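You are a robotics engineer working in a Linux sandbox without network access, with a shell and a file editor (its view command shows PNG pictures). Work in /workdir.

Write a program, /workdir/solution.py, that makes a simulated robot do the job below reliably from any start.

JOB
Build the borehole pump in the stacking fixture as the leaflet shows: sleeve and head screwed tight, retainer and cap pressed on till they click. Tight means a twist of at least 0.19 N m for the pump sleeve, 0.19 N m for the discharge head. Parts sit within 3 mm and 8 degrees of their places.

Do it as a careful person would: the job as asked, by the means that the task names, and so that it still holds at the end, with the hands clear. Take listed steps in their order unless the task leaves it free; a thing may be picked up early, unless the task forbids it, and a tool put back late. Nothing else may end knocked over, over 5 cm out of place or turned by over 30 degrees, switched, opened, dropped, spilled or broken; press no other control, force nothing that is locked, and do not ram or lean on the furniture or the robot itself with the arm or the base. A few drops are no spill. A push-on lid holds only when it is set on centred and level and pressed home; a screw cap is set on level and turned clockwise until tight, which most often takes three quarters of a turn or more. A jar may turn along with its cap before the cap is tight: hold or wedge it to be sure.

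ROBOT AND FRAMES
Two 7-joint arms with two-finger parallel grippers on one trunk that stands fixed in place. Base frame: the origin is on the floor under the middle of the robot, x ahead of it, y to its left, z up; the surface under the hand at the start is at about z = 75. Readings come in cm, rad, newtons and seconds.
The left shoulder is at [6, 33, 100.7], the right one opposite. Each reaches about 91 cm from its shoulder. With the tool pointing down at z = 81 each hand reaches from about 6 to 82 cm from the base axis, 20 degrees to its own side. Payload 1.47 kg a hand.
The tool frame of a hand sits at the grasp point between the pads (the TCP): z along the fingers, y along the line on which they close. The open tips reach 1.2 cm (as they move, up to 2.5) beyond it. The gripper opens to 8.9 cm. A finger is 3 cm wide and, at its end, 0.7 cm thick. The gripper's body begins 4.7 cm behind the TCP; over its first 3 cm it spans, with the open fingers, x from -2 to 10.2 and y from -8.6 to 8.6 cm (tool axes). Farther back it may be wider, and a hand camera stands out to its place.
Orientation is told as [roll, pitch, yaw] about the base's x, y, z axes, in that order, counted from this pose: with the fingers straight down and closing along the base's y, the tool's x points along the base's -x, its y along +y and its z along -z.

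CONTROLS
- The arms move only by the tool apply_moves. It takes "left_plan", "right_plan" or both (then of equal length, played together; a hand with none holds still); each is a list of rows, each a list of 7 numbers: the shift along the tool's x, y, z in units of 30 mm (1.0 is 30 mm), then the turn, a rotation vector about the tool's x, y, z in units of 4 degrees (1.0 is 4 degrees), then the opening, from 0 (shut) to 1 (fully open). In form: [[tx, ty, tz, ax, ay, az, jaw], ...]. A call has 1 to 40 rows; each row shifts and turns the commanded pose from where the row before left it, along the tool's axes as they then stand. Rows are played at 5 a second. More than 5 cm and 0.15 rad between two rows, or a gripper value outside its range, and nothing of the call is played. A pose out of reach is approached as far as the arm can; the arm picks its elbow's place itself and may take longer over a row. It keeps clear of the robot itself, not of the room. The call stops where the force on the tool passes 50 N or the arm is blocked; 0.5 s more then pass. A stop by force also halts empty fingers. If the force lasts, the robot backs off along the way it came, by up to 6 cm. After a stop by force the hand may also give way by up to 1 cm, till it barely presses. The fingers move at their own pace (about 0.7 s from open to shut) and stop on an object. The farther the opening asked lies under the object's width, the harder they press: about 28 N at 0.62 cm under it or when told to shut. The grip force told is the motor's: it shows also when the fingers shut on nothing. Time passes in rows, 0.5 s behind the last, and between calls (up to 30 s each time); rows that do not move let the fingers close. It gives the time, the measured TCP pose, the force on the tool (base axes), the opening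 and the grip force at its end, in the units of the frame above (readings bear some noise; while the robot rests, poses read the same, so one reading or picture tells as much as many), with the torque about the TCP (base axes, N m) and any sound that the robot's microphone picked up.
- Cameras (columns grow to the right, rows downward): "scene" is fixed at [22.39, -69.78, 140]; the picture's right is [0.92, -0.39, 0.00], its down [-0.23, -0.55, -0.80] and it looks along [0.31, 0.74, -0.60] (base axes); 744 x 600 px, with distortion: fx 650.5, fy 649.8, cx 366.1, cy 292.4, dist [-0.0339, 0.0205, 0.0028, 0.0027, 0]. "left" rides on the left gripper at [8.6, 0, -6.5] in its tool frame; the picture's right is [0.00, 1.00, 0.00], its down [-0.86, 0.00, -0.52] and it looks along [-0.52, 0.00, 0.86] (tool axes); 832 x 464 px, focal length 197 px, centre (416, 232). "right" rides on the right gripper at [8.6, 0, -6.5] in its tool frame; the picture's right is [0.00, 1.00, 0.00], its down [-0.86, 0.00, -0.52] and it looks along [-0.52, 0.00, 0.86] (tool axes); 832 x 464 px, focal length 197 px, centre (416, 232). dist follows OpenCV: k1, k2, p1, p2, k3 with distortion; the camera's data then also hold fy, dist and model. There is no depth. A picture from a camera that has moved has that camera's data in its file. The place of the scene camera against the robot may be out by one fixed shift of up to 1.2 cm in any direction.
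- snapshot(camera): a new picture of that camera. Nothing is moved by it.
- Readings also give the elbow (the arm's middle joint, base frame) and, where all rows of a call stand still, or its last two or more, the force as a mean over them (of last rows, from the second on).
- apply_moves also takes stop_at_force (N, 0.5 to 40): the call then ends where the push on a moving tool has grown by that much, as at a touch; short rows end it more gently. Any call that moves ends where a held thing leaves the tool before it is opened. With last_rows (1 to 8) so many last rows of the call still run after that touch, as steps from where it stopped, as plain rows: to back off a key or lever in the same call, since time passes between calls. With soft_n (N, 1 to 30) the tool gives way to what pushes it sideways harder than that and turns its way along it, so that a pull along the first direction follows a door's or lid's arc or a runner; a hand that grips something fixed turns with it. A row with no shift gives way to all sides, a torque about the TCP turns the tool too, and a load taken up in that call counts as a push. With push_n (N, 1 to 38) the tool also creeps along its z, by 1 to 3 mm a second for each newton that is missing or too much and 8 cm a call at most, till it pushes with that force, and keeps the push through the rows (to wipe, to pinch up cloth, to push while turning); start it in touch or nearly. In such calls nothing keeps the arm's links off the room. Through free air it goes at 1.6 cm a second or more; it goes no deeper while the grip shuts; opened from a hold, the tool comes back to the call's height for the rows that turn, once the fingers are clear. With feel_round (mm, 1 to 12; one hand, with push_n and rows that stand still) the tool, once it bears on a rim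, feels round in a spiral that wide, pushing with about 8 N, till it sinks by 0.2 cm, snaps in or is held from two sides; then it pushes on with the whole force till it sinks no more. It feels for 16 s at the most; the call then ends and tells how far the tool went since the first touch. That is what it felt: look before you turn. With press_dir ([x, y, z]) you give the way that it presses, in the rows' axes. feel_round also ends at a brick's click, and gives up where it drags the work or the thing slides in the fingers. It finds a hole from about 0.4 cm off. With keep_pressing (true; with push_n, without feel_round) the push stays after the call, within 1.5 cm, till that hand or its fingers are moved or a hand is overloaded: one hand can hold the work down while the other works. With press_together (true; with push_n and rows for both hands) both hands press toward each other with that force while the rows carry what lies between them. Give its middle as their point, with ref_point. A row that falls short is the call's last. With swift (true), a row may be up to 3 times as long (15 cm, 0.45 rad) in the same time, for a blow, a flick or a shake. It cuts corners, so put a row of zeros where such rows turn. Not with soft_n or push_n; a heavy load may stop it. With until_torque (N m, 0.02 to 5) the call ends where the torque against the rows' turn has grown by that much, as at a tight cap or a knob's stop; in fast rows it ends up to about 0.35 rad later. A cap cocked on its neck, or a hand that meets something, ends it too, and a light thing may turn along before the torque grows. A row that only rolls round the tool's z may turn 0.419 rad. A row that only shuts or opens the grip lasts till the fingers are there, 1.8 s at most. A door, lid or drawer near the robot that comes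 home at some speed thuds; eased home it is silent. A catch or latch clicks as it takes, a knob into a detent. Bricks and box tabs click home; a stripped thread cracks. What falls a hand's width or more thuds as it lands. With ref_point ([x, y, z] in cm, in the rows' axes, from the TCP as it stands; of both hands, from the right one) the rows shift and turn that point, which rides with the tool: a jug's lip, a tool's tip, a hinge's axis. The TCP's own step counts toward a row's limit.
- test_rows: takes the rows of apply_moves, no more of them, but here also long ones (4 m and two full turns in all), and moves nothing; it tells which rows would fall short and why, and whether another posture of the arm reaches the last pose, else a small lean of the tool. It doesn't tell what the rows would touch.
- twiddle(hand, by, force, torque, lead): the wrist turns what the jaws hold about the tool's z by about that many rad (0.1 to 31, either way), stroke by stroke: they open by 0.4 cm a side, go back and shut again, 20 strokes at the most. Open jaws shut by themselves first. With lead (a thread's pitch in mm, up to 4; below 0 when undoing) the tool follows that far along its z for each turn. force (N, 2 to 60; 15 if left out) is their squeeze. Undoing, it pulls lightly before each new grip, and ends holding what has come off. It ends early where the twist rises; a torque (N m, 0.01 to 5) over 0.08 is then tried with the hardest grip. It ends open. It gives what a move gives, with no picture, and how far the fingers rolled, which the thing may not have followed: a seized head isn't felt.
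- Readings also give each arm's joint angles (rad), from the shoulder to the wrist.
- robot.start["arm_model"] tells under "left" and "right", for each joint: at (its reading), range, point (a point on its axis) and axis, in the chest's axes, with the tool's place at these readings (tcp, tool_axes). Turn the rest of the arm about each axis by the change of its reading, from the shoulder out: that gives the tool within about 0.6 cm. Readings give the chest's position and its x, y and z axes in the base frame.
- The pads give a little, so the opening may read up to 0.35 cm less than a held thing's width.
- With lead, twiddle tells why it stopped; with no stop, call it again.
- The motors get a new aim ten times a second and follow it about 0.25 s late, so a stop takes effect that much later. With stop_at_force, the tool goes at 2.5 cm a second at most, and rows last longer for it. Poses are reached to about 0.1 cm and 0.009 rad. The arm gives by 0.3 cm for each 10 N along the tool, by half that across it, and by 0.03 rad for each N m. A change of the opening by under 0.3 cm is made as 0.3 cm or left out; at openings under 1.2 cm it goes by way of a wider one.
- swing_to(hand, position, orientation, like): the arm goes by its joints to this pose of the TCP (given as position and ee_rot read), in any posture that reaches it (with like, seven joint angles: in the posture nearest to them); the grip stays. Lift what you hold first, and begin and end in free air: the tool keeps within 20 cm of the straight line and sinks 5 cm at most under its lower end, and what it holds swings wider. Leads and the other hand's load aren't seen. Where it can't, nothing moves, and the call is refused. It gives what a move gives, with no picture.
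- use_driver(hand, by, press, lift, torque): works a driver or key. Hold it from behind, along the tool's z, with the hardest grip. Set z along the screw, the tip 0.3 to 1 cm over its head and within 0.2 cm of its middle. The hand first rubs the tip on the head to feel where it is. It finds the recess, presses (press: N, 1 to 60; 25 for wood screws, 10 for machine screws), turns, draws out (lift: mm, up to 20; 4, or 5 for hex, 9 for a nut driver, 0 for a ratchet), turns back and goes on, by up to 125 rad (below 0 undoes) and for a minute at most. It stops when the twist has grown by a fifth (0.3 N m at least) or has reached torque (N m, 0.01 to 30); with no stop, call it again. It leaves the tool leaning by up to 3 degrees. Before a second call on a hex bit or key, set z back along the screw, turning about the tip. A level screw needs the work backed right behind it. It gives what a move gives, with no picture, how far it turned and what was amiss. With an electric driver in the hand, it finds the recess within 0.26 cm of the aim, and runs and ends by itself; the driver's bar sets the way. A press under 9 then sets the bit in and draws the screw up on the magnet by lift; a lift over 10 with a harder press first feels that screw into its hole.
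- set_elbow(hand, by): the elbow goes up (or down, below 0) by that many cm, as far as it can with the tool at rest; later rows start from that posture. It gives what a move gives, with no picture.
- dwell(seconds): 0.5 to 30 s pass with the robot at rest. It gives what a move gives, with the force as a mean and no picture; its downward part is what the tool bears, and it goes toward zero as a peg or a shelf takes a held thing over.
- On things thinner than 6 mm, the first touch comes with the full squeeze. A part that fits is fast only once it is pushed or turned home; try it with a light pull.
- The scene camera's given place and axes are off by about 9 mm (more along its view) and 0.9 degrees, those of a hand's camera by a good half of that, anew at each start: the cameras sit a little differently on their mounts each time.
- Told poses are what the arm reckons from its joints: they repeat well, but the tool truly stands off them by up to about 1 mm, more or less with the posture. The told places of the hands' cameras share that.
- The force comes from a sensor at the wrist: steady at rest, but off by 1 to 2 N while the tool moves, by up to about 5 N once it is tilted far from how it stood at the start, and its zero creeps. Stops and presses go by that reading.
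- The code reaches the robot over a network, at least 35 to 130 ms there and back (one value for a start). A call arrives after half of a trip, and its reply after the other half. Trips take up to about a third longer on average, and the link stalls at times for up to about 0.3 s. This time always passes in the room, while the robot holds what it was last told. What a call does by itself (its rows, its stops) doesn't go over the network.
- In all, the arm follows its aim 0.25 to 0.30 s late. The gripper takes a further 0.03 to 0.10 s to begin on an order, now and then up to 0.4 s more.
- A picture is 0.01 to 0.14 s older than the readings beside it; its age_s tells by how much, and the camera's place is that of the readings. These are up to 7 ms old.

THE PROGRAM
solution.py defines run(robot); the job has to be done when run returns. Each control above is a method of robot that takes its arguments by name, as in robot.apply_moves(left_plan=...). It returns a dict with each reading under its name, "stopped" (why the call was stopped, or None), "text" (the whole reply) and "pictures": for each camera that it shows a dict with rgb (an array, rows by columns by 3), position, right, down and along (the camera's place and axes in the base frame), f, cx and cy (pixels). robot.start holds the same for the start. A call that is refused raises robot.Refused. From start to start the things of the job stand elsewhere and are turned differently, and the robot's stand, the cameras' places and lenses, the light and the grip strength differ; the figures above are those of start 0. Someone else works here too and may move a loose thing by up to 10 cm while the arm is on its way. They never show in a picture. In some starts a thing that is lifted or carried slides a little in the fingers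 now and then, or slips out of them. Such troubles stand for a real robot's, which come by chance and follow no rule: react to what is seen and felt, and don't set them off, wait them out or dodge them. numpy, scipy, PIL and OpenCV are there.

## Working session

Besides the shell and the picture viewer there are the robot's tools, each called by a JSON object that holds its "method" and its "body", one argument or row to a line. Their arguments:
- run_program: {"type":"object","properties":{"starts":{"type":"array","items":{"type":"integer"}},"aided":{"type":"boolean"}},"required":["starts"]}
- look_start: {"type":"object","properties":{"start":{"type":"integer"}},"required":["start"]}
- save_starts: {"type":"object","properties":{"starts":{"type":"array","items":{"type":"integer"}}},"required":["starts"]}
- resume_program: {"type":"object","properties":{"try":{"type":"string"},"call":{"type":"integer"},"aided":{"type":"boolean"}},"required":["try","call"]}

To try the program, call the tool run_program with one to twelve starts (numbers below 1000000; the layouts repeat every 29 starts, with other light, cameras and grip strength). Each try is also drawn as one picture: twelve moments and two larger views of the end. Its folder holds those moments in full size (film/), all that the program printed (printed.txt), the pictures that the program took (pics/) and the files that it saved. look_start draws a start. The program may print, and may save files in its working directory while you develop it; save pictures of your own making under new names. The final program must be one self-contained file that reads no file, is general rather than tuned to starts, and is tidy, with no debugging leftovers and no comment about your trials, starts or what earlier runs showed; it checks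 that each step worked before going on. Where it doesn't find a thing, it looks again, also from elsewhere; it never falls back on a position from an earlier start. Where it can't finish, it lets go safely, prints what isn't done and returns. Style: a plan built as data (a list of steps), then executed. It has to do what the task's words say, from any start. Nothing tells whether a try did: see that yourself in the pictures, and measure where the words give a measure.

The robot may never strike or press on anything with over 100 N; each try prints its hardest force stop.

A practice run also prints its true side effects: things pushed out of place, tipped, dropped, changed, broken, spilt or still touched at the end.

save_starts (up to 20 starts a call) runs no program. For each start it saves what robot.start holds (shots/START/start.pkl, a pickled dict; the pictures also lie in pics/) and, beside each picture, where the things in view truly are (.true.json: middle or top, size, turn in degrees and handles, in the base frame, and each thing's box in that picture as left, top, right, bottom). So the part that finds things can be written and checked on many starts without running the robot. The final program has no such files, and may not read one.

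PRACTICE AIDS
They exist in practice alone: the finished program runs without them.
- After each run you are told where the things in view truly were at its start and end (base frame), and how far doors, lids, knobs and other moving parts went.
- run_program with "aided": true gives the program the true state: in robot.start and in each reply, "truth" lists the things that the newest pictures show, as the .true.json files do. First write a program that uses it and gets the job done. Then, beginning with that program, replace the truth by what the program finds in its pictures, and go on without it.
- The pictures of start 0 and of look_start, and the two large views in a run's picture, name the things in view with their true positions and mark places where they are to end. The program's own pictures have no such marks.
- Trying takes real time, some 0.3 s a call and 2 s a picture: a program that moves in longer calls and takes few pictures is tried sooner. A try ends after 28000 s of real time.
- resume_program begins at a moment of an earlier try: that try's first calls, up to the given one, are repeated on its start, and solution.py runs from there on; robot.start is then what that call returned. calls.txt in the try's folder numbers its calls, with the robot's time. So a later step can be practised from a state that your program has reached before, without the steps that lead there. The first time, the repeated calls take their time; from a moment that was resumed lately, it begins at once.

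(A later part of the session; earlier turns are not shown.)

{"method": "run_program", "body": {
  "starts": [106,107,108,109,110,111,112,113,114,115],
  "aided": false
}}

```text
start 106: the program ran to its end; ended at 929 s after 426 calls; force stops 0; side effects: none; picture: runs/025_start106/film.png
truly, at the start (base frame, cm): intake housing middle [42.7, 37.2, 77.8], turned 133.0 degrees; pump shaft middle [64.0, 17.8, 82.5], turned -74.0 degrees; stage impeller middle [49.0, 28.6, 76.2], turned 122.0 degrees; stage diffuser middle [45.1, 0.8, 76.2], turned 40.0 degrees; stage impeller middle [44.9, 16.5, 76.2], turned 177.0 degrees; stage diffuser middle [61.7, -7.9, 76.2], turned -78.0 degrees; stage impeller middle [43.8, 9.3, 76.2], turned 37.0 degrees; stage diffuser middle [59.3, -33.1, 76.2], turned -79.0 degrees; stage impeller middle [57.1, 34.3, 76.2], turned 143.0 degrees; stage diffuser middle [54.0, -24.0, 76.2], turned -81.0 degrees; top bearing middle [71.0, 33.3, 75.8], turned 101.0 degrees; valve poppet middle [43.8, -18.2, 76.8], turned -4.0 degrees; pump sleeve middle [73.4, -22.7, 77.7], turned 151.0 degrees; discharge head middle [48.1, -34.5, 77.5], turned -9.0 degrees; valve retainer middle [46.7, -6.9, 75.9], turned -47.0 degrees; outlet cap middle [38.3, -32.8, 75.6], turned -161.0 degrees
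truly, at the end (base frame, cm): intake housing middle [58.0, 5.0, 78.8], turned 92.0 degrees; pump shaft middle [58.0, 5.0, 85.9], turned -87.0 degrees; stage diffuser middle [58.0, 5.0, 82.8], turned 57.0 degrees; stage impeller middle [58.0, 5.0, 90.0], turned 153.0 degrees; stage diffuser middle [58.0, 5.0, 90.0], turned -78.0 degrees; stage diffuser middle [58.0, 5.0, 87.6], turned -48.0 degrees; stage diffuser middle [58.0, 5.1, 85.2], turned -49.0 degrees; top bearing middle [58.0, 5.0, 92.0], turned 74.0 degrees; valve poppet middle [58.0, 5.0, 96.5], turned 11.0 degrees; pump sleeve middle [58.0, 5.0, 87.3], turned -125.0 degrees; discharge head middle [58.0, 5.0, 95.0], turned 22.0 degrees; valve retainer middle [58.0, 5.0, 97.8], turned -47.0 degrees; outlet cap middle [58.0, 5.0, 98.4], turned -130.0 degrees
The pump is built.

start 107: the program ran to its end; ended at 1010 s after 425 calls; force stops 0; side effects: none; picture: runs/025_start107/film.png
truly, at the start (base frame, cm): intake housing middle [41.0, 24.7, 77.8], turned -154.0 degrees; pump shaft middle [60.4, 27.6, 82.5], turned -74.0 degrees; stage impeller middle [53.1, 36.8, 76.2], turned -21.0 degrees; stage diffuser middle [53.1, -22.1, 76.2], turned 84.0 degrees; stage impeller middle [69.5, 37.0, 76.2], turned -20.0 degrees; stage diffuser middle [66.5, 6.6, 76.2], turned -148.0 degrees; stage impeller middle [45.5, 40.6, 76.2], turned -169.0 degrees; stage diffuser middle [70.3, -32.5, 76.2], turned 86.0 degrees; stage impeller middle [49.8, 55.0, 76.2], turned -164.0 degrees; stage diffuser middle [60.2, -5.1, 76.2], turned -1.0 degrees; top bearing middle [66.7, 51.7, 75.8], turned -72.0 degrees; valve poppet middle [47.2, 4.9, 76.8], turned 14.0 degrees; pump sleeve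 middle [67.9, 16.2, 77.7], turned 85.0 degrees; discharge head middle [60.3, -35.2, 77.5], turned -146.0 degrees; valve retainer middle [44.8, -0.7, 75.9], turned -158.0 degrees; outlet cap middle [42.7, -26.9, 75.6], turned -166.0 degrees
truly, at the end (base frame, cm): intake housing middle [58.0, 10.0, 78.8], turned 91.0 degrees; valve poppet middle [58.0, 10.1, 96.5], turned 12.0 degrees; pump sleeve middle [58.0, 10.0, 87.3], turned 57.0 degrees; discharge head middle [58.0, 10.0, 95.0], turned -110.0 degrees; valve retainer middle [58.0, 10.0, 97.8], turned -138.0 degrees; outlet cap middle [58.0, 10.0, 98.4], turned -131.0 degrees; shaft block middle [60.3, 27.6, 76.2], turned -74.0 degrees
Setback: the sleeve is not where it was seen.
The pump is built.

start 108: the program ran to its end; ended at 879 s after 378 calls; force stops 0; side effects: none; picture: runs/025_start108/film.png
truly, at the start (base frame, cm): intake housing middle [32.6, -3.2, 77.8], turned 65.0 degrees; pump shaft middle [56.5, 21.4, 82.5], turned -93.0 degrees; stage impeller middle [46.2, 21.7, 76.2], turned -125.0 degrees; stage diffuser middle [43.9, -33.1, 76.2], turned -51.0 degrees; stage impeller middle [46.7, 30.6, 76.2], turned -148.0 degrees; stage diffuser middle [42.9, -22.8, 76.2], turned 89.0 degrees; stage impeller middle [30.5, 19.5, 76.2], turned -176.0 degrees; stage diffuser middle [28.7, 6.2, 76.2], turned -146.0 degrees; stage impeller middle [53.0, 45.6, 76.2], turned 48.0 degrees; stage diffuser middle [46.5, -14.7, 76.2], turned -88.0 degrees; top bearing middle [35.0, 38.7, 75.8], turned -79.0 degrees; valve poppet middle [35.5, -23.6, 76.8], turned 1.0 degrees; pump sleeve middle [45.3, -2.6, 77.7], turned 57.0 degrees; discharge head middle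 [64.3, -21.2, 77.5], turned -96.0 degrees; valve retainer middle [57.9, -14.0, 75.9], turned -177.0 degrees; outlet cap middle [28.1, -12.5, 75.6], turned 10.0 degrees
truly, at the end (base frame, cm): intake housing middle [48.0, 10.0, 78.8], turned 90.0 degrees; pump shaft middle [48.0, 10.0, 85.9], turned -127.0 degrees; stage diffuser middle [48.1, 10.0, 85.2], turned -21.0 degrees; stage diffuser middle [48.0, 10.1, 87.6], turned 118.0 degrees; stage impeller middle [48.0, 10.0, 90.0], turned 173.0 degrees; stage diffuser middle [48.0, 10.1, 82.8], turned -100.0 degrees; stage diffuser middle [48.0, 10.1, 90.0], turned -43.0 degrees; top bearing middle [48.0, 10.0, 92.0], turned -35.0 degrees; valve poppet middle [48.0, 10.1, 96.5], turned 32.0 degrees; pump sleeve middle [48.0, 10.0, 87.3], turned 46.0 degrees; discharge head middle [48.0, 10.0, 95.0], turned -63.0 degrees; valve retainer middle [48.0, 10.0, 97.8], turned -147.0 degrees; outlet cap middle [48.0, 10.0, 98.4], turned 10.0 degrees
Setback: the diffuser has been moved.
The pump is built.

start 109: the program ran to its end; ended at 976 s after 453 calls; force stops 0; side effects: none; picture: runs/025_start109/film.png
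truly, at the start (base frame, cm): intake housing middle [61.7, 33.2, 77.8], turned 63.0 degrees; pump shaft middle [42.7, 21.7, 82.5], turned -108.0 degrees; stage impeller middle [27.3, 31.1, 76.2], turned -70.0 degrees; stage diffuser middle [51.3, -11.2, 76.2], turned 89.0 degrees; stage impeller middle [33.3, 9.3, 76.2], turned 142.0 degrees; stage diffuser middle [37.0, -3.5, 76.2], turned -169.0 degrees; stage impeller middle [35.1, 32.9, 76.2], turned 75.0 degrees; stage diffuser middle [42.2, -13.9, 76.2], turned -99.0 degrees; stage impeller middle [25.1, -0.6, 76.2], turned -31.0 degrees; stage diffuser middle [56.0, -27.6, 76.2], turned -15.0 degrees; top bearing middle [47.7, 12.2, 75.8], turned 71.0 degrees; valve poppet middle [65.4, -30.5, 76.8], turned -5.0 degrees; pump sleeve middle [61.7, -39.1, 77.7], turned -152.0 degrees; discharge head middle [38.9, -31.0, 77.5], turned -1.0 degrees; valve retainer middle [39.9, -38.1, 75.9], turned 78.0 degrees; outlet cap middle [28.8, -22.1, 75.6], turned 18.0 degrees
truly, at the end (base frame, cm): intake housing middle [48.0, 0.0, 78.8], turned 30.0 degrees; valve poppet middle [48.0, 0.0, 96.5], turned 41.0 degrees; pump sleeve middle [48.0, 0.0, 87.3], turned 41.0 degrees; discharge head middle [48.0, 0.0, 95.0], turned 33.0 degrees; valve retainer middle [48.0, 0.0, 97.8], turned 138.0 degrees; outlet cap middle [48.0, 0.0, 98.4], turned 49.0 degrees; shaft block middle [42.6, 21.7, 76.2], turned -108.0 degrees
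Setback: the diffuser slipped out of the fingers.
Setback: the diffuser slipped out of the fingers.
The pump is built.

start 110: the program ran to its end; ended at 943 s after 402 calls; force stops 0; side effects: none; picture: runs/025_start110/film.png
truly, at the start (base frame, cm): intake housing middle [48.2, 15.9, 77.8], turned -31.0 degrees; pump shaft middle [58.6, 15.7, 82.5], turned -80.0 degrees; stage impeller middle [44.3, 33.6, 76.2], turned -133.0 degrees; stage diffuser middle [37.3, 11.9, 76.2], turned -84.0 degrees; stage impeller middle [60.5, 24.0, 76.2], turned 135.0 degrees; stage diffuser middle [34.2, -30.2, 76.2], turned -146.0 degrees; stage impeller middle [63.0, 6.5, 76.2], turned -79.0 degrees; stage diffuser middle [33.4, -11.0, 76.2], turned 178.0 degrees; stage impeller middle [36.6, 33.8, 76.2], turned 160.0 degrees; stage diffuser middle [50.0, -36.8, 76.2], turned -157.0 degrees; top bearing middle [51.4, 24.3, 75.8], turned 88.0 degrees; valve poppet middle [41.3, -3.4, 76.8], turned 85.0 degrees; pump sleeve middle [47.5, -13.7, 77.7], turned 150.0 degrees; discharge head middle [42.2, -25.5, 77.5], turned 173.0 degrees; valve retainer middle [42.9, 4.2, 75.9], turned 180.0 degrees; outlet cap middle [68.5, -32.4, 75.6], turned -158.0 degrees
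truly, at the end (base frame, cm): intake housing middle [53.0, 0.0, 78.8], turned -29.0 degrees; pump shaft middle [53.0, 0.0, 85.9], turned -88.0 degrees; stage diffuser middle [53.0, 0.0, 82.8], turned -7.0 degrees; stage diffuser middle [53.0, 0.1, 90.0], turned 141.0 degrees; stage diffuser middle [53.0, 0.0, 87.6], turned 164.0 degrees; stage diffuser middle [53.1, 0.0, 85.2], turned 174.0 degrees; top bearing middle [53.0, 0.0, 92.0], turned 72.0 degrees; valve poppet middle [53.0, 0.0, 96.5], turned 69.0 degrees; pump sleeve middle [53.0, 0.0, 87.3], turned 110.0 degrees; discharge head middle [53.0, 0.0, 95.0], turned 173.0 degrees; outlet cap middle [53.0, 0.0, 98.4], turned -127.0 degrees
Setback: the fingers met something on their way down to the diffuser.
The pump is built.

start 111: the program ran to its end; ended at 874 s after 375 calls; force stops 0; side effects: none; picture: runs/025_start111/film.png
truly, at the start (base frame, cm): intake housing middle [36.0, 17.2, 77.8], turned -149.0 degrees; pump shaft middle [59.5, 6.6, 82.5], turned -90.0 degrees; stage impeller middle [34.9, 1.1, 76.2], turned 3.0 degrees; stage diffuser middle [54.3, -28.9, 76.2], turned -7.0 degrees; stage impeller middle [41.5, 6.0, 76.2], turned 176.0 degrees; stage diffuser middle [63.5, -50.1, 76.2], turned 33.0 degrees; stage impeller middle [40.5, 30.4, 76.2], turned 42.0 degrees; stage diffuser middle [35.8, -10.7, 76.2], turned -44.0 degrees; stage impeller middle [50.5, 23.6, 76.2], turned 86.0 degrees; stage diffuser middle [61.5, -16.9, 76.2], turned 173.0 degrees; top bearing middle [51.0, 12.5, 75.8], turned -70.0 degrees; valve poppet middle [62.2, -39.8, 76.8], turned -110.0 degrees; pump sleeve middle [75.6, -37.1, 77.7], turned -76.0 degrees; discharge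 head middle [38.4, -31.4, 77.5], turned -86.0 degrees; valve retainer middle [39.5, -51.6, 75.9], turned 58.0 degrees; outlet cap middle [53.4, -17.8, 75.6], turned -107.0 degrees
truly, at the end (base frame, cm): intake housing middle [53.0, -5.0, 78.8], turned -149.0 degrees; pump shaft middle [53.0, -5.0, 85.9], turned -103.0 degrees; stage diffuser middle [53.0, -4.9, 85.2], turned 87.0 degrees; stage impeller middle [53.0, -4.9, 90.0], turned -163.0 degrees; stage diffuser middle [53.0, -5.0, 87.6], turned 82.0 degrees; stage diffuser middle [53.0, -4.9, 82.8], turned -26.0 degrees; stage diffuser middle [53.0, -5.0, 90.0], turned -169.0 degrees; top bearing middle [53.0, -5.0, 92.0], turned -82.0 degrees; pump sleeve middle [53.0, -5.0, 87.3], turned 155.0 degrees; discharge head middle [53.0, -5.0, 95.0], turned -87.0 degrees; outlet cap middle [53.0, -5.0, 98.4], turned -92.0 degrees
The pump is built.

start 112: the program ran to its end; ended at 1032 s after 459 calls; force stops 0; side effects: none; picture: runs/025_start112/film.png
truly, at the start (base frame, cm): intake housing middle [30.6, 23.1, 77.8], turned 118.0 degrees; pump shaft middle [44.9, 30.3, 82.5], turned -74.0 degrees; stage impeller middle [44.5, 38.6, 76.2], turned -32.0 degrees; stage diffuser middle [27.6, -29.8, 76.2], turned 52.0 degrees; stage impeller middle [23.7, 32.4, 76.2], turned -17.0 degrees; stage diffuser middle [32.6, 0.9, 76.2], turned -16.0 degrees; stage impeller middle [30.2, 43.4, 76.2], turned 159.0 degrees; stage diffuser middle [24.2, 7.8, 76.2], turned -161.0 degrees; stage impeller middle [30.3, 33.7, 76.2], turned -87.0 degrees; stage diffuser middle [33.6, 12.1, 76.2], turned 49.0 degrees; top bearing middle [54.4, 43.7, 75.8], turned 12.0 degrees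; valve poppet middle [50.0, -16.7, 76.8], turned -168.0 degrees; pump sleeve middle [42.7, -30.8, 77.7], turned -46.0 degrees; discharge head middle [42.1, -5.6, 77.5], turned 76.0 degrees; valve retainer middle [41.9, -16.1, 75.9], turned -163.0 degrees; outlet cap middle [31.2, -10.0, 75.6], turned -134.0 degrees
truly, at the end (base frame, cm): intake housing middle [43.0, 10.0, 78.8], turned 91.0 degrees; pump sleeve middle [43.0, 10.0, 87.3], turned 113.0 degrees; discharge head middle [43.0, 10.0, 95.0], turned 89.0 degrees; valve retainer middle [43.0, 10.0, 97.8], turned -147.0 degrees; outlet cap middle [43.0, 10.0, 98.4], turned -134.0 degrees; shaft block middle [44.9, 30.3, 76.2], turned -74.0 degrees
Setback: the impeller slipped out of the fingers.
The pump is built.

start 113: the program ran to its end; ended at 867 s after 398 calls; force stops 0; side effects: none; picture: runs/025_start113/film.png
truly, at the start (base frame, cm): intake housing middle [58.3, 40.0, 77.8], turned -68.0 degrees; pump shaft middle [68.4, 11.8, 82.5], turned -65.0 degrees; stage impeller middle [43.0, -1.9, 76.2], turned -103.0 degrees; stage diffuser middle [37.0, 18.5, 76.2], turned -173.0 degrees; stage impeller middle [44.9, 36.7, 76.2], turned 93.0 degrees; stage diffuser middle [63.9, -40.2, 76.2], turned 171.0 degrees; stage impeller middle [68.1, -3.7, 76.2], turned -158.0 degrees; stage diffuser middle [43.1, -45.6, 76.2], turned -95.0 degrees; stage impeller middle [59.4, 20.2, 76.2], turned 104.0 degrees; stage diffuser middle [43.9, -28.6, 76.2], turned 83.0 degrees; top bearing middle [48.7, 8.2, 75.8], turned 166.0 degrees; valve poppet middle [42.1, -9.6, 76.8], turned -164.0 degrees; pump sleeve middle [42.1, -19.2, 77.7], turned 0.0 degrees; discharge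 head middle [55.5, -20.9, 77.5], turned -115.0 degrees; valve retainer middle [56.4, -13.1, 75.9], turned 140.0 degrees; outlet cap middle [63.7, -22.6, 75.6], turned -23.0 degrees
truly, at the end (base frame, cm): intake housing middle [58.0, 0.0, 78.8], turned -90.0 degrees; pump shaft middle [58.0, 0.0, 85.9], turned -87.0 degrees; stage diffuser middle [58.0, 0.0, 82.8], turned 156.0 degrees; stage diffuser middle [58.1, 0.1, 90.0], turned -160.0 degrees; stage diffuser middle [58.1, 0.0, 85.2], turned -51.0 degrees; stage diffuser middle [58.0, 0.1, 87.6], turned 111.0 degrees; top bearing middle [58.0, 0.1, 92.0], turned 150.0 degrees; valve poppet middle [58.1, 0.0, 96.5], turned -163.0 degrees; pump sleeve middle [58.0, 0.0, 87.3], turned -25.0 degrees; discharge head middle [58.0, 0.0, 95.0], turned -98.0 degrees; valve retainer middle [58.0, 0.0, 97.8], turned 155.0 degrees; outlet cap middle [58.0, 0.0, 98.4], turned -8.0 degrees
The pump is built.

start 114: the program ran to its end; ended at 1083 s after 443 calls; force stops 0; side effects: none; picture: runs/025_start114/film.png
truly, at the start (base frame, cm): intake housing middle [72.5, 38.0, 77.8], turned 87.0 degrees; pump shaft middle [70.6, 27.5, 82.5], turned -87.0 degrees; stage impeller middle [61.6, 21.1, 76.2], turned 40.0 degrees; stage diffuser middle [52.1, -7.9, 76.2], turned -179.0 degrees; stage impeller middle [59.9, 31.8, 76.2], turned 138.0 degrees; stage diffuser middle [46.7, 9.5, 76.2], turned -106.0 degrees; stage impeller middle [48.0, 18.5, 76.2], turned -98.0 degrees; stage diffuser middle [50.7, 30.0, 76.2], turned 70.0 degrees; stage impeller middle [54.5, 8.9, 76.2], turned -114.0 degrees; stage diffuser middle [45.1, -0.1, 76.2], turned -138.0 degrees; top bearing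 middle [71.2, 51.8, 75.8], turned 127.0 degrees; valve poppet middle [54.0, -0.3, 76.8], turned -32.0 degrees; pump sleeve middle [68.4, -11.2, 77.7], turned 121.0 degrees; discharge head middle [64.7, -30.2, 77.5], turned 180.0 degrees; valve retainer middle [73.7, -23.6, 75.9], turned 2.0 degrees; outlet cap middle [47.2, -14.9, 75.6], turned -154.0 degrees
truly, at the end (base frame, cm): intake housing middle [63.0, 10.0, 78.8], turned 91.0 degrees; valve poppet middle [63.0, 10.0, 96.5], turned -26.0 degrees; pump sleeve middle [63.0, 10.0, 87.3], turned -110.0 degrees; discharge head middle [63.0, 10.0, 95.0], turned -117.0 degrees; valve retainer middle [63.0, 10.0, 97.8], turned 39.0 degrees; outlet cap middle [63.0, 10.0, 98.4], turned -125.0 degrees; shaft block middle [70.6, 27.4, 76.2], turned -87.0 degrees
Setback: the diffuser slipped out of the fingers.
Setback: the impeller slipped out of the fingers.
The pump is built.

start 115: the program ran to its end; ended at 879 s after 393 calls; force stops 0; side effects: none; picture: runs/025_start115/film.png
truly, at the start (base frame, cm): intake housing middle [43.1, 10.1, 77.8], turned -125.0 degrees; pump shaft middle [56.4, 17.3, 82.5], turned -104.0 degrees; stage impeller middle [52.7, 27.0, 76.2], turned -98.0 degrees; stage diffuser middle [36.1, -15.5, 76.2], turned 55.0 degrees; stage impeller middle [33.9, 7.6, 76.2], turned -114.0 degrees; stage diffuser middle [33.3, -37.3, 76.2], turned 145.0 degrees; stage impeller middle [33.2, 27.0, 76.2], turned -32.0 degrees; stage diffuser middle [44.4, -9.6, 76.2], turned 120.0 degrees; stage impeller middle [63.4, 33.6, 76.2], turned -45.0 degrees; stage diffuser middle [51.4, -42.7, 76.2], turned 17.0 degrees; top bearing middle [32.7, 16.1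, 75.8], turned 65.0 degrees; valve poppet middle [43.1, -36.4, 76.8], turned 118.0 degrees; pump sleeve middle [57.7, -24.0, 77.7], turned -98.0 degrees; discharge head middle [47.7, -20.4, 77.5], turned -100.0 degrees; valve retainer middle [50.3, -31.7, 75.9], turned -71.0 degrees; outlet cap middle [32.4, -24.5, 75.6], turned 93.0 degrees
truly, at the end (base frame, cm): intake housing middle [53.0, 0.0, 78.8], turned -149.0 degrees; pump sleeve middle [53.0, 0.0, 87.3], turned 24.0 degrees; discharge head middle [53.0, 0.0, 95.0], turned -92.0 degrees; valve retainer middle [53.0, 0.0, 97.8], turned -43.0 degrees; outlet cap middle [53.0, 0.0, 98.4], turned 117.0 degrees
Setback: the impeller has been moved.
The pump is built.
```

View /workdir/runs/025_start114/film.png

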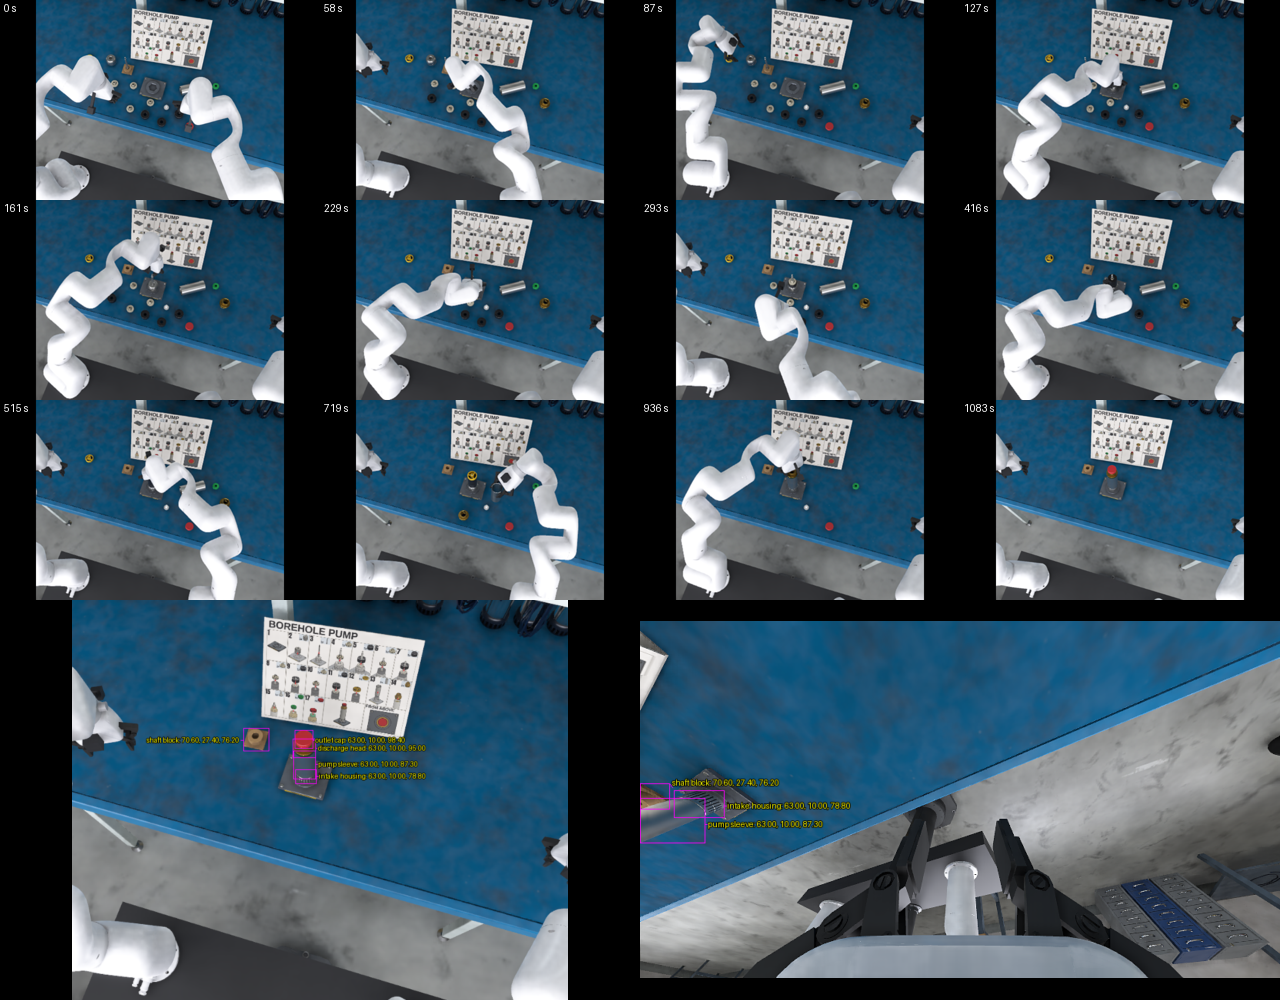

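```bash
cd /workdir; ls runs/025_start114 runs/025_start114/film; tail -30 runs/025_start114/calls.txt | cut -c1-200
```

```text
runs/025_start114:
calls.txt
film
film.png
pics
printed.txt
solution.py

runs/025_start114/film:
00_0s.png
01_58s.png
02_87s.png
03_127s.png
04_161s.png
05_229s.png
06_293s.png
07_416s.png
08_515s.png
09_719s.png
10_936s.png
11_1083s.png
414 1031.3 s apply_moves
415 1031.4 s snapshot
416 1032.7 s apply_moves
417 1033.8 s apply_moves
418 1036.0 s apply_moves
419 1037.3 s apply_moves
420 1038.6 s apply_moves
421 1040.3 s apply_moves
422 1041.6 s apply_moves
423 1044.3 s apply_moves
424 1045.8 s apply_moves
425 1050.3 s apply_moves
426 1050.4 s snapshot
427 1051.5 s apply_moves
428 1055.0 s apply_moves
429 1055.1 s snapshot
430 1056.7 s apply_moves
431 1058.2 s apply_moves
432 1062.5 s apply_moves
433 1062.7 s snapshot
434 1064.6 s apply_moves
435 1065.9 s apply_moves
436 1069.3 s apply_moves
437 1070.6 s apply_moves
438 1071.9 s apply_moves
439 1073.4 s apply_moves
440 1074.7 s apply_moves
441 1077.4 s apply_moves
442 1079.1 s apply_moves
443 1082.9 s apply_moves
```

```bash
cd /workdir; cat src/a_units.py src/b_view.py src/c_survey.py
```

```text
# ---------------------------------------------------------------- geometry

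BENCH_Z = 75.0
UP = np.array([0.0, 0.0, 1.0])
TOOL_DOWN = np.diag([-1.0, 1.0, -1.0])
FULL_GAP = 8.9
LEAFLET_WIDTH, LEAFLET_SLANT, LEAFLET_LEAN = 42.0, 29.7, np.radians(30)


def turn(rotvec):
    return cv2.Rodrigues(np.asarray(rotvec, float))[0]


def rotvec_of(matrix):
    return Rotation.from_matrix(matrix).as_rotvec()


def heading(angle):
    """The level unit vector at an angle from the x axis."""
    angle = np.asarray(angle, float)
    return np.stack([np.cos(angle), np.sin(angle), np.zeros_like(angle)], -1)


def wrap(angle, period=2 * np.pi):
    return (angle + period / 2) % period - period / 2


def ramp(value, zero, one):
    """Goes evenly from 0 to 1 as the value goes from zero to one, and no farther."""
    return np.clip((value - zero) / (one - zero), 0.0, 1.0)


def tip_reach(gap):
    """How far the fingertips reach beyond the TCP at this opening."""
    return float(np.interp(gap, [0, 2.0, 3.5, 5.3, 7.0, FULL_GAP], [2.48, 2.5, 2.42, 2.18, 1.82, 1.2]))


def ring(radius, z, count=12):
    return radius * heading(np.arange(count) * 2 * np.pi / count) + z * UP


def box_corners(xs, ys, zs):
    return np.array([[x, y, z] for x in xs for y in ys for z in zs], float)


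# ---------------------------------------------------------------- pictures

class View:
    """One picture of a hand camera, with the tool pose it was taken from."""

    def __init__(self, picture, tool_pos, tool_rot, gap, mount):
        self.rgb = picture["rgb"]
        self.told_pos = np.array(picture["position"], float)
        self.told_axes = np.array([picture[k] for k in ("right", "down", "along")], float)
        self.f, self.centre = picture["f"], np.array([picture["cx"], picture["cy"]])
        self.tool_pos, self.tool_rot, self.gap = tool_pos, tool_rot, gap
        self.mount = mount
        self.screens = []    # convex bodies that stood in the way when it was taken
        self._masks = {}

    def camera(self, mount=None):
        """Place and axes of the camera, with the error of its mount (shift, rotation vector) taken out."""
        mount = self.mount if mount is None else mount
        return self.told_pos + mount[:3] @ self.told_axes, turn(mount[3:6]) @ self.told_axes

    def project(self, points, mount=None):
        """The pixels at which points of the base frame show."""
        pos, axes = self.camera(mount)
        local = (np.asarray(points, float) - pos) @ axes.T
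        return self.centre - 0.5 + self.f * local[..., :2] / np.maximum(local[..., 2:], 0.5)

    @staticmethod
    def sample(image, pixels, outside=0.0):
        pixels = np.asarray(pixels, np.float32)
        if not pixels.size:
            return np.zeros(pixels.shape[:-1] + image.shape[2:], np.float32)
        flat = pixels.reshape(-1, pixels.shape[-2], 2) if pixels.ndim > 2 else pixels[None]
        out = cv2.remap(image, flat, None, cv2.INTER_LINEAR, borderValue=outside)
        return out.reshape(pixels.shape[:-1] + image.shape[2:])

    def paint(self, mask, points, value=0, grow=0):
        """Fills the outline of a convex body in a mask."""
        pos, axes = self.camera()
        if ((points - pos) @ axes[2]).max() < 1:
            return
        hull = cv2.convexHull(np.clip(self.project(points), -4000, 4000).round().astype(np.int32))
        cv2.fillConvexPoly(mask, hull, value)
        if grow:
            cv2.polylines(mask, [hull], True, value, 2 * grow + 1)

    def free_mask(self, grow):
        """1 where the picture is not covered by the hand itself."""
        mount, mask = self._masks.get(grow, (None, None))
        if mount == self.mount.tobytes():
            return mask
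        mask = np.ones(self.rgb.shape[:2], np.float32)
        self._masks[grow] = (self.mount.tobytes(), mask)
        mask[:3], mask[-3:], mask[:, :3], mask[:, -3:] = 0, 0, 0, 0
        half, tip = self.gap / 2, tip_reach(self.gap)
        bodies = [box_corners((-2.3, 2.3), (-5.2, 5.2), (-8, -4.5))]
        for side in (-1, 1):
            pad = box_corners((-1.5, 1.5), (side * half, side * (half + 0.7)), (tip - 3.9, tip))
            back = box_corners((-1.0, 1.0), (side * (half + 1.4),), (tip - 3.9, tip - 0.9))
            link = box_corners((-1.4, 1.4), (side * half, side * (half + 1.8)), (tip - 4.8, tip - 3.8))
            root = box_corners((-1.4, 1.4), (side * 1.4, side * (half + 4.8)), (-6.5, -4.8))
            bodies += [np.vstack([pad, back]), np.vstack([link, root])]
        for body in bodies:
            self.paint(mask, self.tool_pos + body @ self.tool_rot.T, 0, grow)
        return mask

    def worth(self, points):
        """How well this view shows these points: more when they are near and nothing hides them."""
        return self.sample(self.free_mask(4), self.project(points)).mean() ** 3 \
            / np.linalg.norm(points.mean(0) - self.camera()[0])

    def smooth(self):
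        return cv2.GaussianBlur(self.rgb.astype(np.float32), (0, 0), 0.6)

    @cached_property
    def slopes(self):
        return [cv2.Scharr(self.smooth(), cv2.CV_32F, dx, 1 - dx, scale=1 / 32) for dx in (1, 0)]

    def colour(self, name):
        """How much each pixel belongs to a colour class, from 0 to 1."""
        return self.classes[name] * np.float32(1 / 255)

    @cached_property
    def classes(self):
        red, green, blue = cv2.split(self.smooth())
        on_bench = (blue > 1.8 * red + 15) & (blue > green)
        unit = np.median(blue[on_bench]) if on_bench.sum() > 2000 else 115.0
        value = np.maximum(np.maximum(red, green), blue) / unit
        cool = (blue - red) / (blue + red + 20)
        leafy = (green - red) / (green + red + 20)
        bluish = (blue - green) / (blue + green + 20)
        neutral = ramp(cool, 0.32, 0.2) * ramp(cool, -0.26, -0.17) * ramp(leafy, 0.3, 0.2)
        classes = {
            "bench": ramp(cool, 0.2, 0.34) * ramp(bluish, -0.1, 0.0),
            "red": ramp(leafy, -0.22, -0.34),
            "green": ramp(leafy, 0.12, 0.26) * ramp(bluish, -0.04, -0.14),
            "yellow": ramp(bluish, -0.17, -0.28) * ramp(leafy, 0.16, 0.06) * ramp(leafy, -0.32, -0.22),
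            "wood": ramp(cool, -0.06, -0.15) * ramp(bluish, -0.33, -0.24) * ramp(leafy, -0.3, -0.2)
            * ramp(leafy, -0.01, -0.06) * ramp(value, 1.8, 1.5),
            "black": ramp(value, 0.58, 0.42) * ramp(cool, 0.36, 0.22) * ramp(cool, -0.3, -0.18),
            "dark": ramp(value, 0.7, 0.5),
            "grey": ramp(cool, 0.36, 0.24) * ramp(cool, -0.16, -0.08) * ramp(value, 0.3, 0.45)
            * ramp(value, 1.45, 1.1),
            "steel": neutral * ramp(value, 0.35, 0.6),
            "white": neutral * ramp(value, 0.7, 1.1),
        }
        return {name: (255 * share + 0.5).astype(np.uint8) for name, share in classes.items()}


# ---------------------------------------------------------------- finding things on the bench

@dataclass
class Leaflet:
    """The leaning leaflet: the middle of its foot, and the heading along which it leans back."""
    foot: np.ndarray
    yaw: float

    def points(self, across, up):
        back, side = heading(self.yaw), heading(self.yaw + np.pi / 2)
        slant = back * np.sin(LEAFLET_LEAN) + UP * np.cos(LEAFLET_LEAN)
        return self.foot + np.multiply.outer(across, side) + np.multiply.outer(up, slant)

    def corners(self):
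        half = LEAFLET_WIDTH / 2
        face = self.points(np.array([-half, half, -half, half]), np.array([0, 0, LEAFLET_SLANT, LEAFLET_SLANT]))
        return np.vstack([face, face[:2] + 19 * heading(self.yaw)])


def find_leaflet(views):
    """Fits the white sheet's lower and side edges."""
    half = LEAFLET_WIDTH / 2
    across, up = np.linspace(-half + 1, half - 1, 21), np.linspace(1, 22, 10)
    layers = [(v, v.colour("white"), v.free_mask(14)) for v in views]

    def score(poses, step):
        inner, outer = [], []
        for x, y, yaw in poses:
            sheet = Leaflet(np.array([x, y, BENCH_Z + 0.2]), yaw)
            for store, d in ((inner, step), (outer, -step)):
                store.append(np.vstack([sheet.points(across, np.full(21, d)),
                                        sheet.points(np.full(10, half - d), up),
                                        sheet.points(np.full(10, d - half), up)]))
        total, count = 0.0, 8.0
        for view, white, free in layers:
            a, b = view.project(np.array(inner)), view.project(np.array(outer))
            seen = view.sample(free, a) * view.sample(free, b)
            total = total + ((view.sample(white, a) - view.sample(white, b)) * seen).sum(1)
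            count = count + seen.sum(1)
        return total / count

    def grid(centre, spans, steps):
        axes = [c + np.arange(-s, s + 1e-6, d) for c, s, d in zip(centre, spans, steps)]
        return np.stack(np.meshgrid(*axes), -1).reshape(-1, 3)

    best = np.array([68.0, 0.0, 0.0])
    for spans, steps, step in (((26, 36, 0.3), (2, 3, 0.1), 2.0), ((2.4, 3.2, 0.1), (0.6, 0.8, 0.025), 0.9),
                               ((0.6, 0.8, 0.025), (0.2, 0.2, 0.008), 0.5)):
        poses = grid(best, spans, steps)
        scores = score(poses, step)
        best = poses[scores.argmax()]
    return Leaflet(np.array([best[0], best[1], BENCH_Z + 0.2]), best[2])


def outline_pairs(low, high):
    """Pairs of points around a body of which at least one shows what lies beside it, from any side."""
    return np.stack([low, high], 1)


def round_pattern(inside, outside):
    """inside: (colour, radius, height) rings that show that colour; outside: (radius, height) of foot and top."""
    rings = [(colour, ring(r, z)) for colour, r, z in inside]
    return rings, outline_pairs(ring(*outside[0]), ring(*outside[1]))


def sleeve_pattern(yaw):
    along, side = heading(yaw), heading(yaw + np.pi / 2)
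    grid = np.array([a * along + b * side for a in np.linspace(-6, 6, 7) for b in (-1.9, 0, 1.9)])
    edge = np.array([a * along + b * side for a in np.linspace(-5, 5, 5) for b in (-3.6, 3.6)]
                    + [a * along + b * side for a in (-7.6, 7.6) for b in (-1, 0, 1)])
    return [("steel", grid + 2.7 * UP), ("white", grid[1::3] + 4.5 * UP)], outline_pairs(edge + UP, edge + 4.4 * UP)


def fixture_pattern():
    grid = box_corners(np.linspace(-4.7, 4.7, 6), np.linspace(-5.7, 5.7, 7), [1.0])
    edge = np.vstack([box_corners((-6.4, 6.4), np.linspace(-5, 5, 5), [0]),
                      box_corners(np.linspace(-4, 4, 5), (-7.4, 7.4), [0])])
    return [("grey", grid)], outline_pairs(edge, edge + UP)


PATTERNS = {
    "cap": round_pattern([("red", 0.6, 1.3), ("red", 1.7, 0.8)], [(2.8, 0), (2.8, 1.3)]),
    "retainer": round_pattern([("green", 1.1, 1.8), ("green", 1.45, 1.3)], [(2.2, 0.4), (2.4, 1.8)]),
    "bearing": round_pattern([("yellow", 2.2, 0.7), ("yellow", 2.2, 1.1), ("yellow", 0.7, 1.4)],
                             [(3.0, 0), (3.0, 1.3)]),
    "head": round_pattern([("yellow", 1.7, 5.0), ("yellow", 1.7, 4.0), ("yellow", 2.4, 2.8)], [(3.4, 1.5), (2.7, 5)]),
    "shaft": round_pattern([("wood", 1.4, 2.2), ("wood", 1.8, 1.0), ("wood", 2.6, 0.6)], [(4.6, 0), (4.6, 0.6)]),
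    "diffuser": round_pattern([("black", 1.3, 2.3), ("black", 2.0, 2.3), ("black", 2.0, 0.8)], [(3.0, 0), (3.0, 2.4)]),
    "housing": round_pattern([("white", 1.5, 5.6), ("white", 2.0, 5.6), ("steel", 2.4, 4.4), ("steel", 2.2, 2.4)],
                             [(3.4, 1.2), (3.4, 5.2)]),
    "sleeve": round_pattern([("dark", 0.9, 13.4), ("dark", 1.9, 13.4)], [(3.3, 13.4), (3.6, 13.4)]),
    "impeller": round_pattern([("white", 1.6, 0.9), ("white", 1.35, 0.9), ("steel", 0.7, 2.0)], [(2.6, 0), (2.6, 1)]),
    "poppet": round_pattern([("white", 0.9, 0.9), ("white", 0.3, 2.2), ("white", 0.3, 3.4)], [(1.85, 0.8), (1.2, 3.7)]),
}
SURROUND = {"cap": "red", "retainer": "green", "bearing": "yellow", "head": "yellow", "shaft": "wood",
            "diffuser": "black", "sleeve": "dark"}


class Finder:
    """Matches the parts' patterns against some views, on a grid of places over the bench."""
    CELL = 0.4

    def __init__(self, views, low, high, screens=()):
        self.views, self.pad = views, int(9 / self.CELL)
        self.xs, self.ys = (np.arange(low[i] - 9, high[i] + 9, self.CELL) for i in (0, 1))
        self.plane = np.stack(np.meshgrid(self.xs, self.ys, [BENCH_Z], indexing="ij"), -1)[:, :, 0]
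        self.free = [v.free_mask(4 if v.mount.any() else 14).copy() for v in views]
        self.taken = [np.zeros_like(f) for f in self.free]
        for view, free in zip(views, self.free):
            for screen in list(screens) + view.screens:
                view.paint(free, screen, 0, 1)
        self.layers = {}

    def end_at(self, edge):
        """Leaves out what the views show on the robot's side of the bench's edge."""
        for view, free in zip(self.views, self.free):
            eye, axes = view.camera()
            across, down, along = axes @ [eye[2] - BENCH_Z, 0, edge - eye[0]]
            rows, columns = np.indices(free.shape)
            free *= across * (columns - view.centre[0]) + down * (rows - view.centre[1]) + along * view.f > 0

    def explain(self, *bodies):
        """Marks convex bodies as known, so that their pixels count for no other part."""
        for view, taken in zip(self.views, self.taken):
            for body in bodies:
                view.paint(taken, body, 1, 1)
        self.layers = {}

    def layer(self, index, colour, point):
        """What the view shows at this offset from each place of the grid."""
        height = round(point[2] * 5) / 5
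        key = (index, colour, height)
        if key not in self.layers:
            view, free, taken = self.views[index], self.free[index], self.taken[index]
            if colour == "seen":
                image = free * (1 - 0.6 * taken)
            elif colour == "thing":
                image = free * (1 - taken) * (1 - view.colour("bench")) * (1 - view.colour("black"))
            else:
                image = free * (1 - taken) * view.colour(colour)
            self.layers[key] = view.sample(image, view.project(self.plane + height * UP))
        i, j = self.pad + int(round(point[0] / self.CELL)), self.pad + int(round(point[1] / self.CELL))
        return self.layers[key][i:i + len(self.xs) - 2 * self.pad, j:j + len(self.ys) - 2 * self.pad]

    def scores(self, pattern, surround="thing"):
        """How well a pattern matches at each place: its colours shown, less what shows beside it."""
        rings, pairs = pattern
        total, weights = 0.0, 0.02
        for index, view in enumerate(self.views):
            shown = np.mean([np.mean([self.layer(index, c, p) for p in points], 0) for c, points in rings], 0)
            seen = np.mean([np.mean([self.layer(index, "seen", p) for p in points[::2]], 0) for _, points in rings], 0)
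            beside = np.mean([np.minimum(self.layer(index, surround, a), self.layer(index, surround, b))
                              for a, b in pairs], 0)
            sight = self.plane[self.pad:-self.pad, self.pad:-self.pad] - view.camera()[0]
            steep = (sight[..., 2] ** 2 / (sight ** 2).sum(-1)) ** 1.5
            weight = steep * ramp(seen, 0.3, 1.0) ** 2
            total = total + weight * (shown / np.maximum(seen, 0.3) - beside)
            weights = weights + weight
        return total / weights

    def peaks(self, scores, count, apart=3.5):
        """The best places of a score map, as (position, score)."""
        scores, found = ndimage.gaussian_filter(scores, 0.6), []
        places = self.plane[self.pad:-self.pad, self.pad:-self.pad]
        for _ in range(count):
            best = np.unravel_index(scores.argmax(), scores.shape)
            found.append((places[best].copy(), float(scores[best])))
            scores[np.linalg.norm(places - places[best], axis=-1) < apart] = -1
        return found

    def find(self, kind, count=1):
        """The best matches of a standing part, as (place on the bench, score)."""
        pattern = fixture_pattern() if kind == "fixture" else PATTERNS[kind]
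        return self.peaks(self.scores(pattern, "grey" if kind == "fixture" else SURROUND.get(kind, "thing")), count)

    def find_turned(self, patterns, surround, count):
        """The best matches among the patterns of several headings, as (place, score, scores of the headings)."""
        scores = np.array([self.scores(pattern, surround) for pattern in patterns])
        found = []
        for place, score in self.peaks(scores.max(0), count, 6.0):
            i, j = np.round((place - self.plane[self.pad, self.pad])[:2] / self.CELL).astype(int)
            found.append((place, score, scores[:, max(i - 1, 0):i + 2, max(j - 1, 0):j + 2].max((1, 2))))
        return found
```

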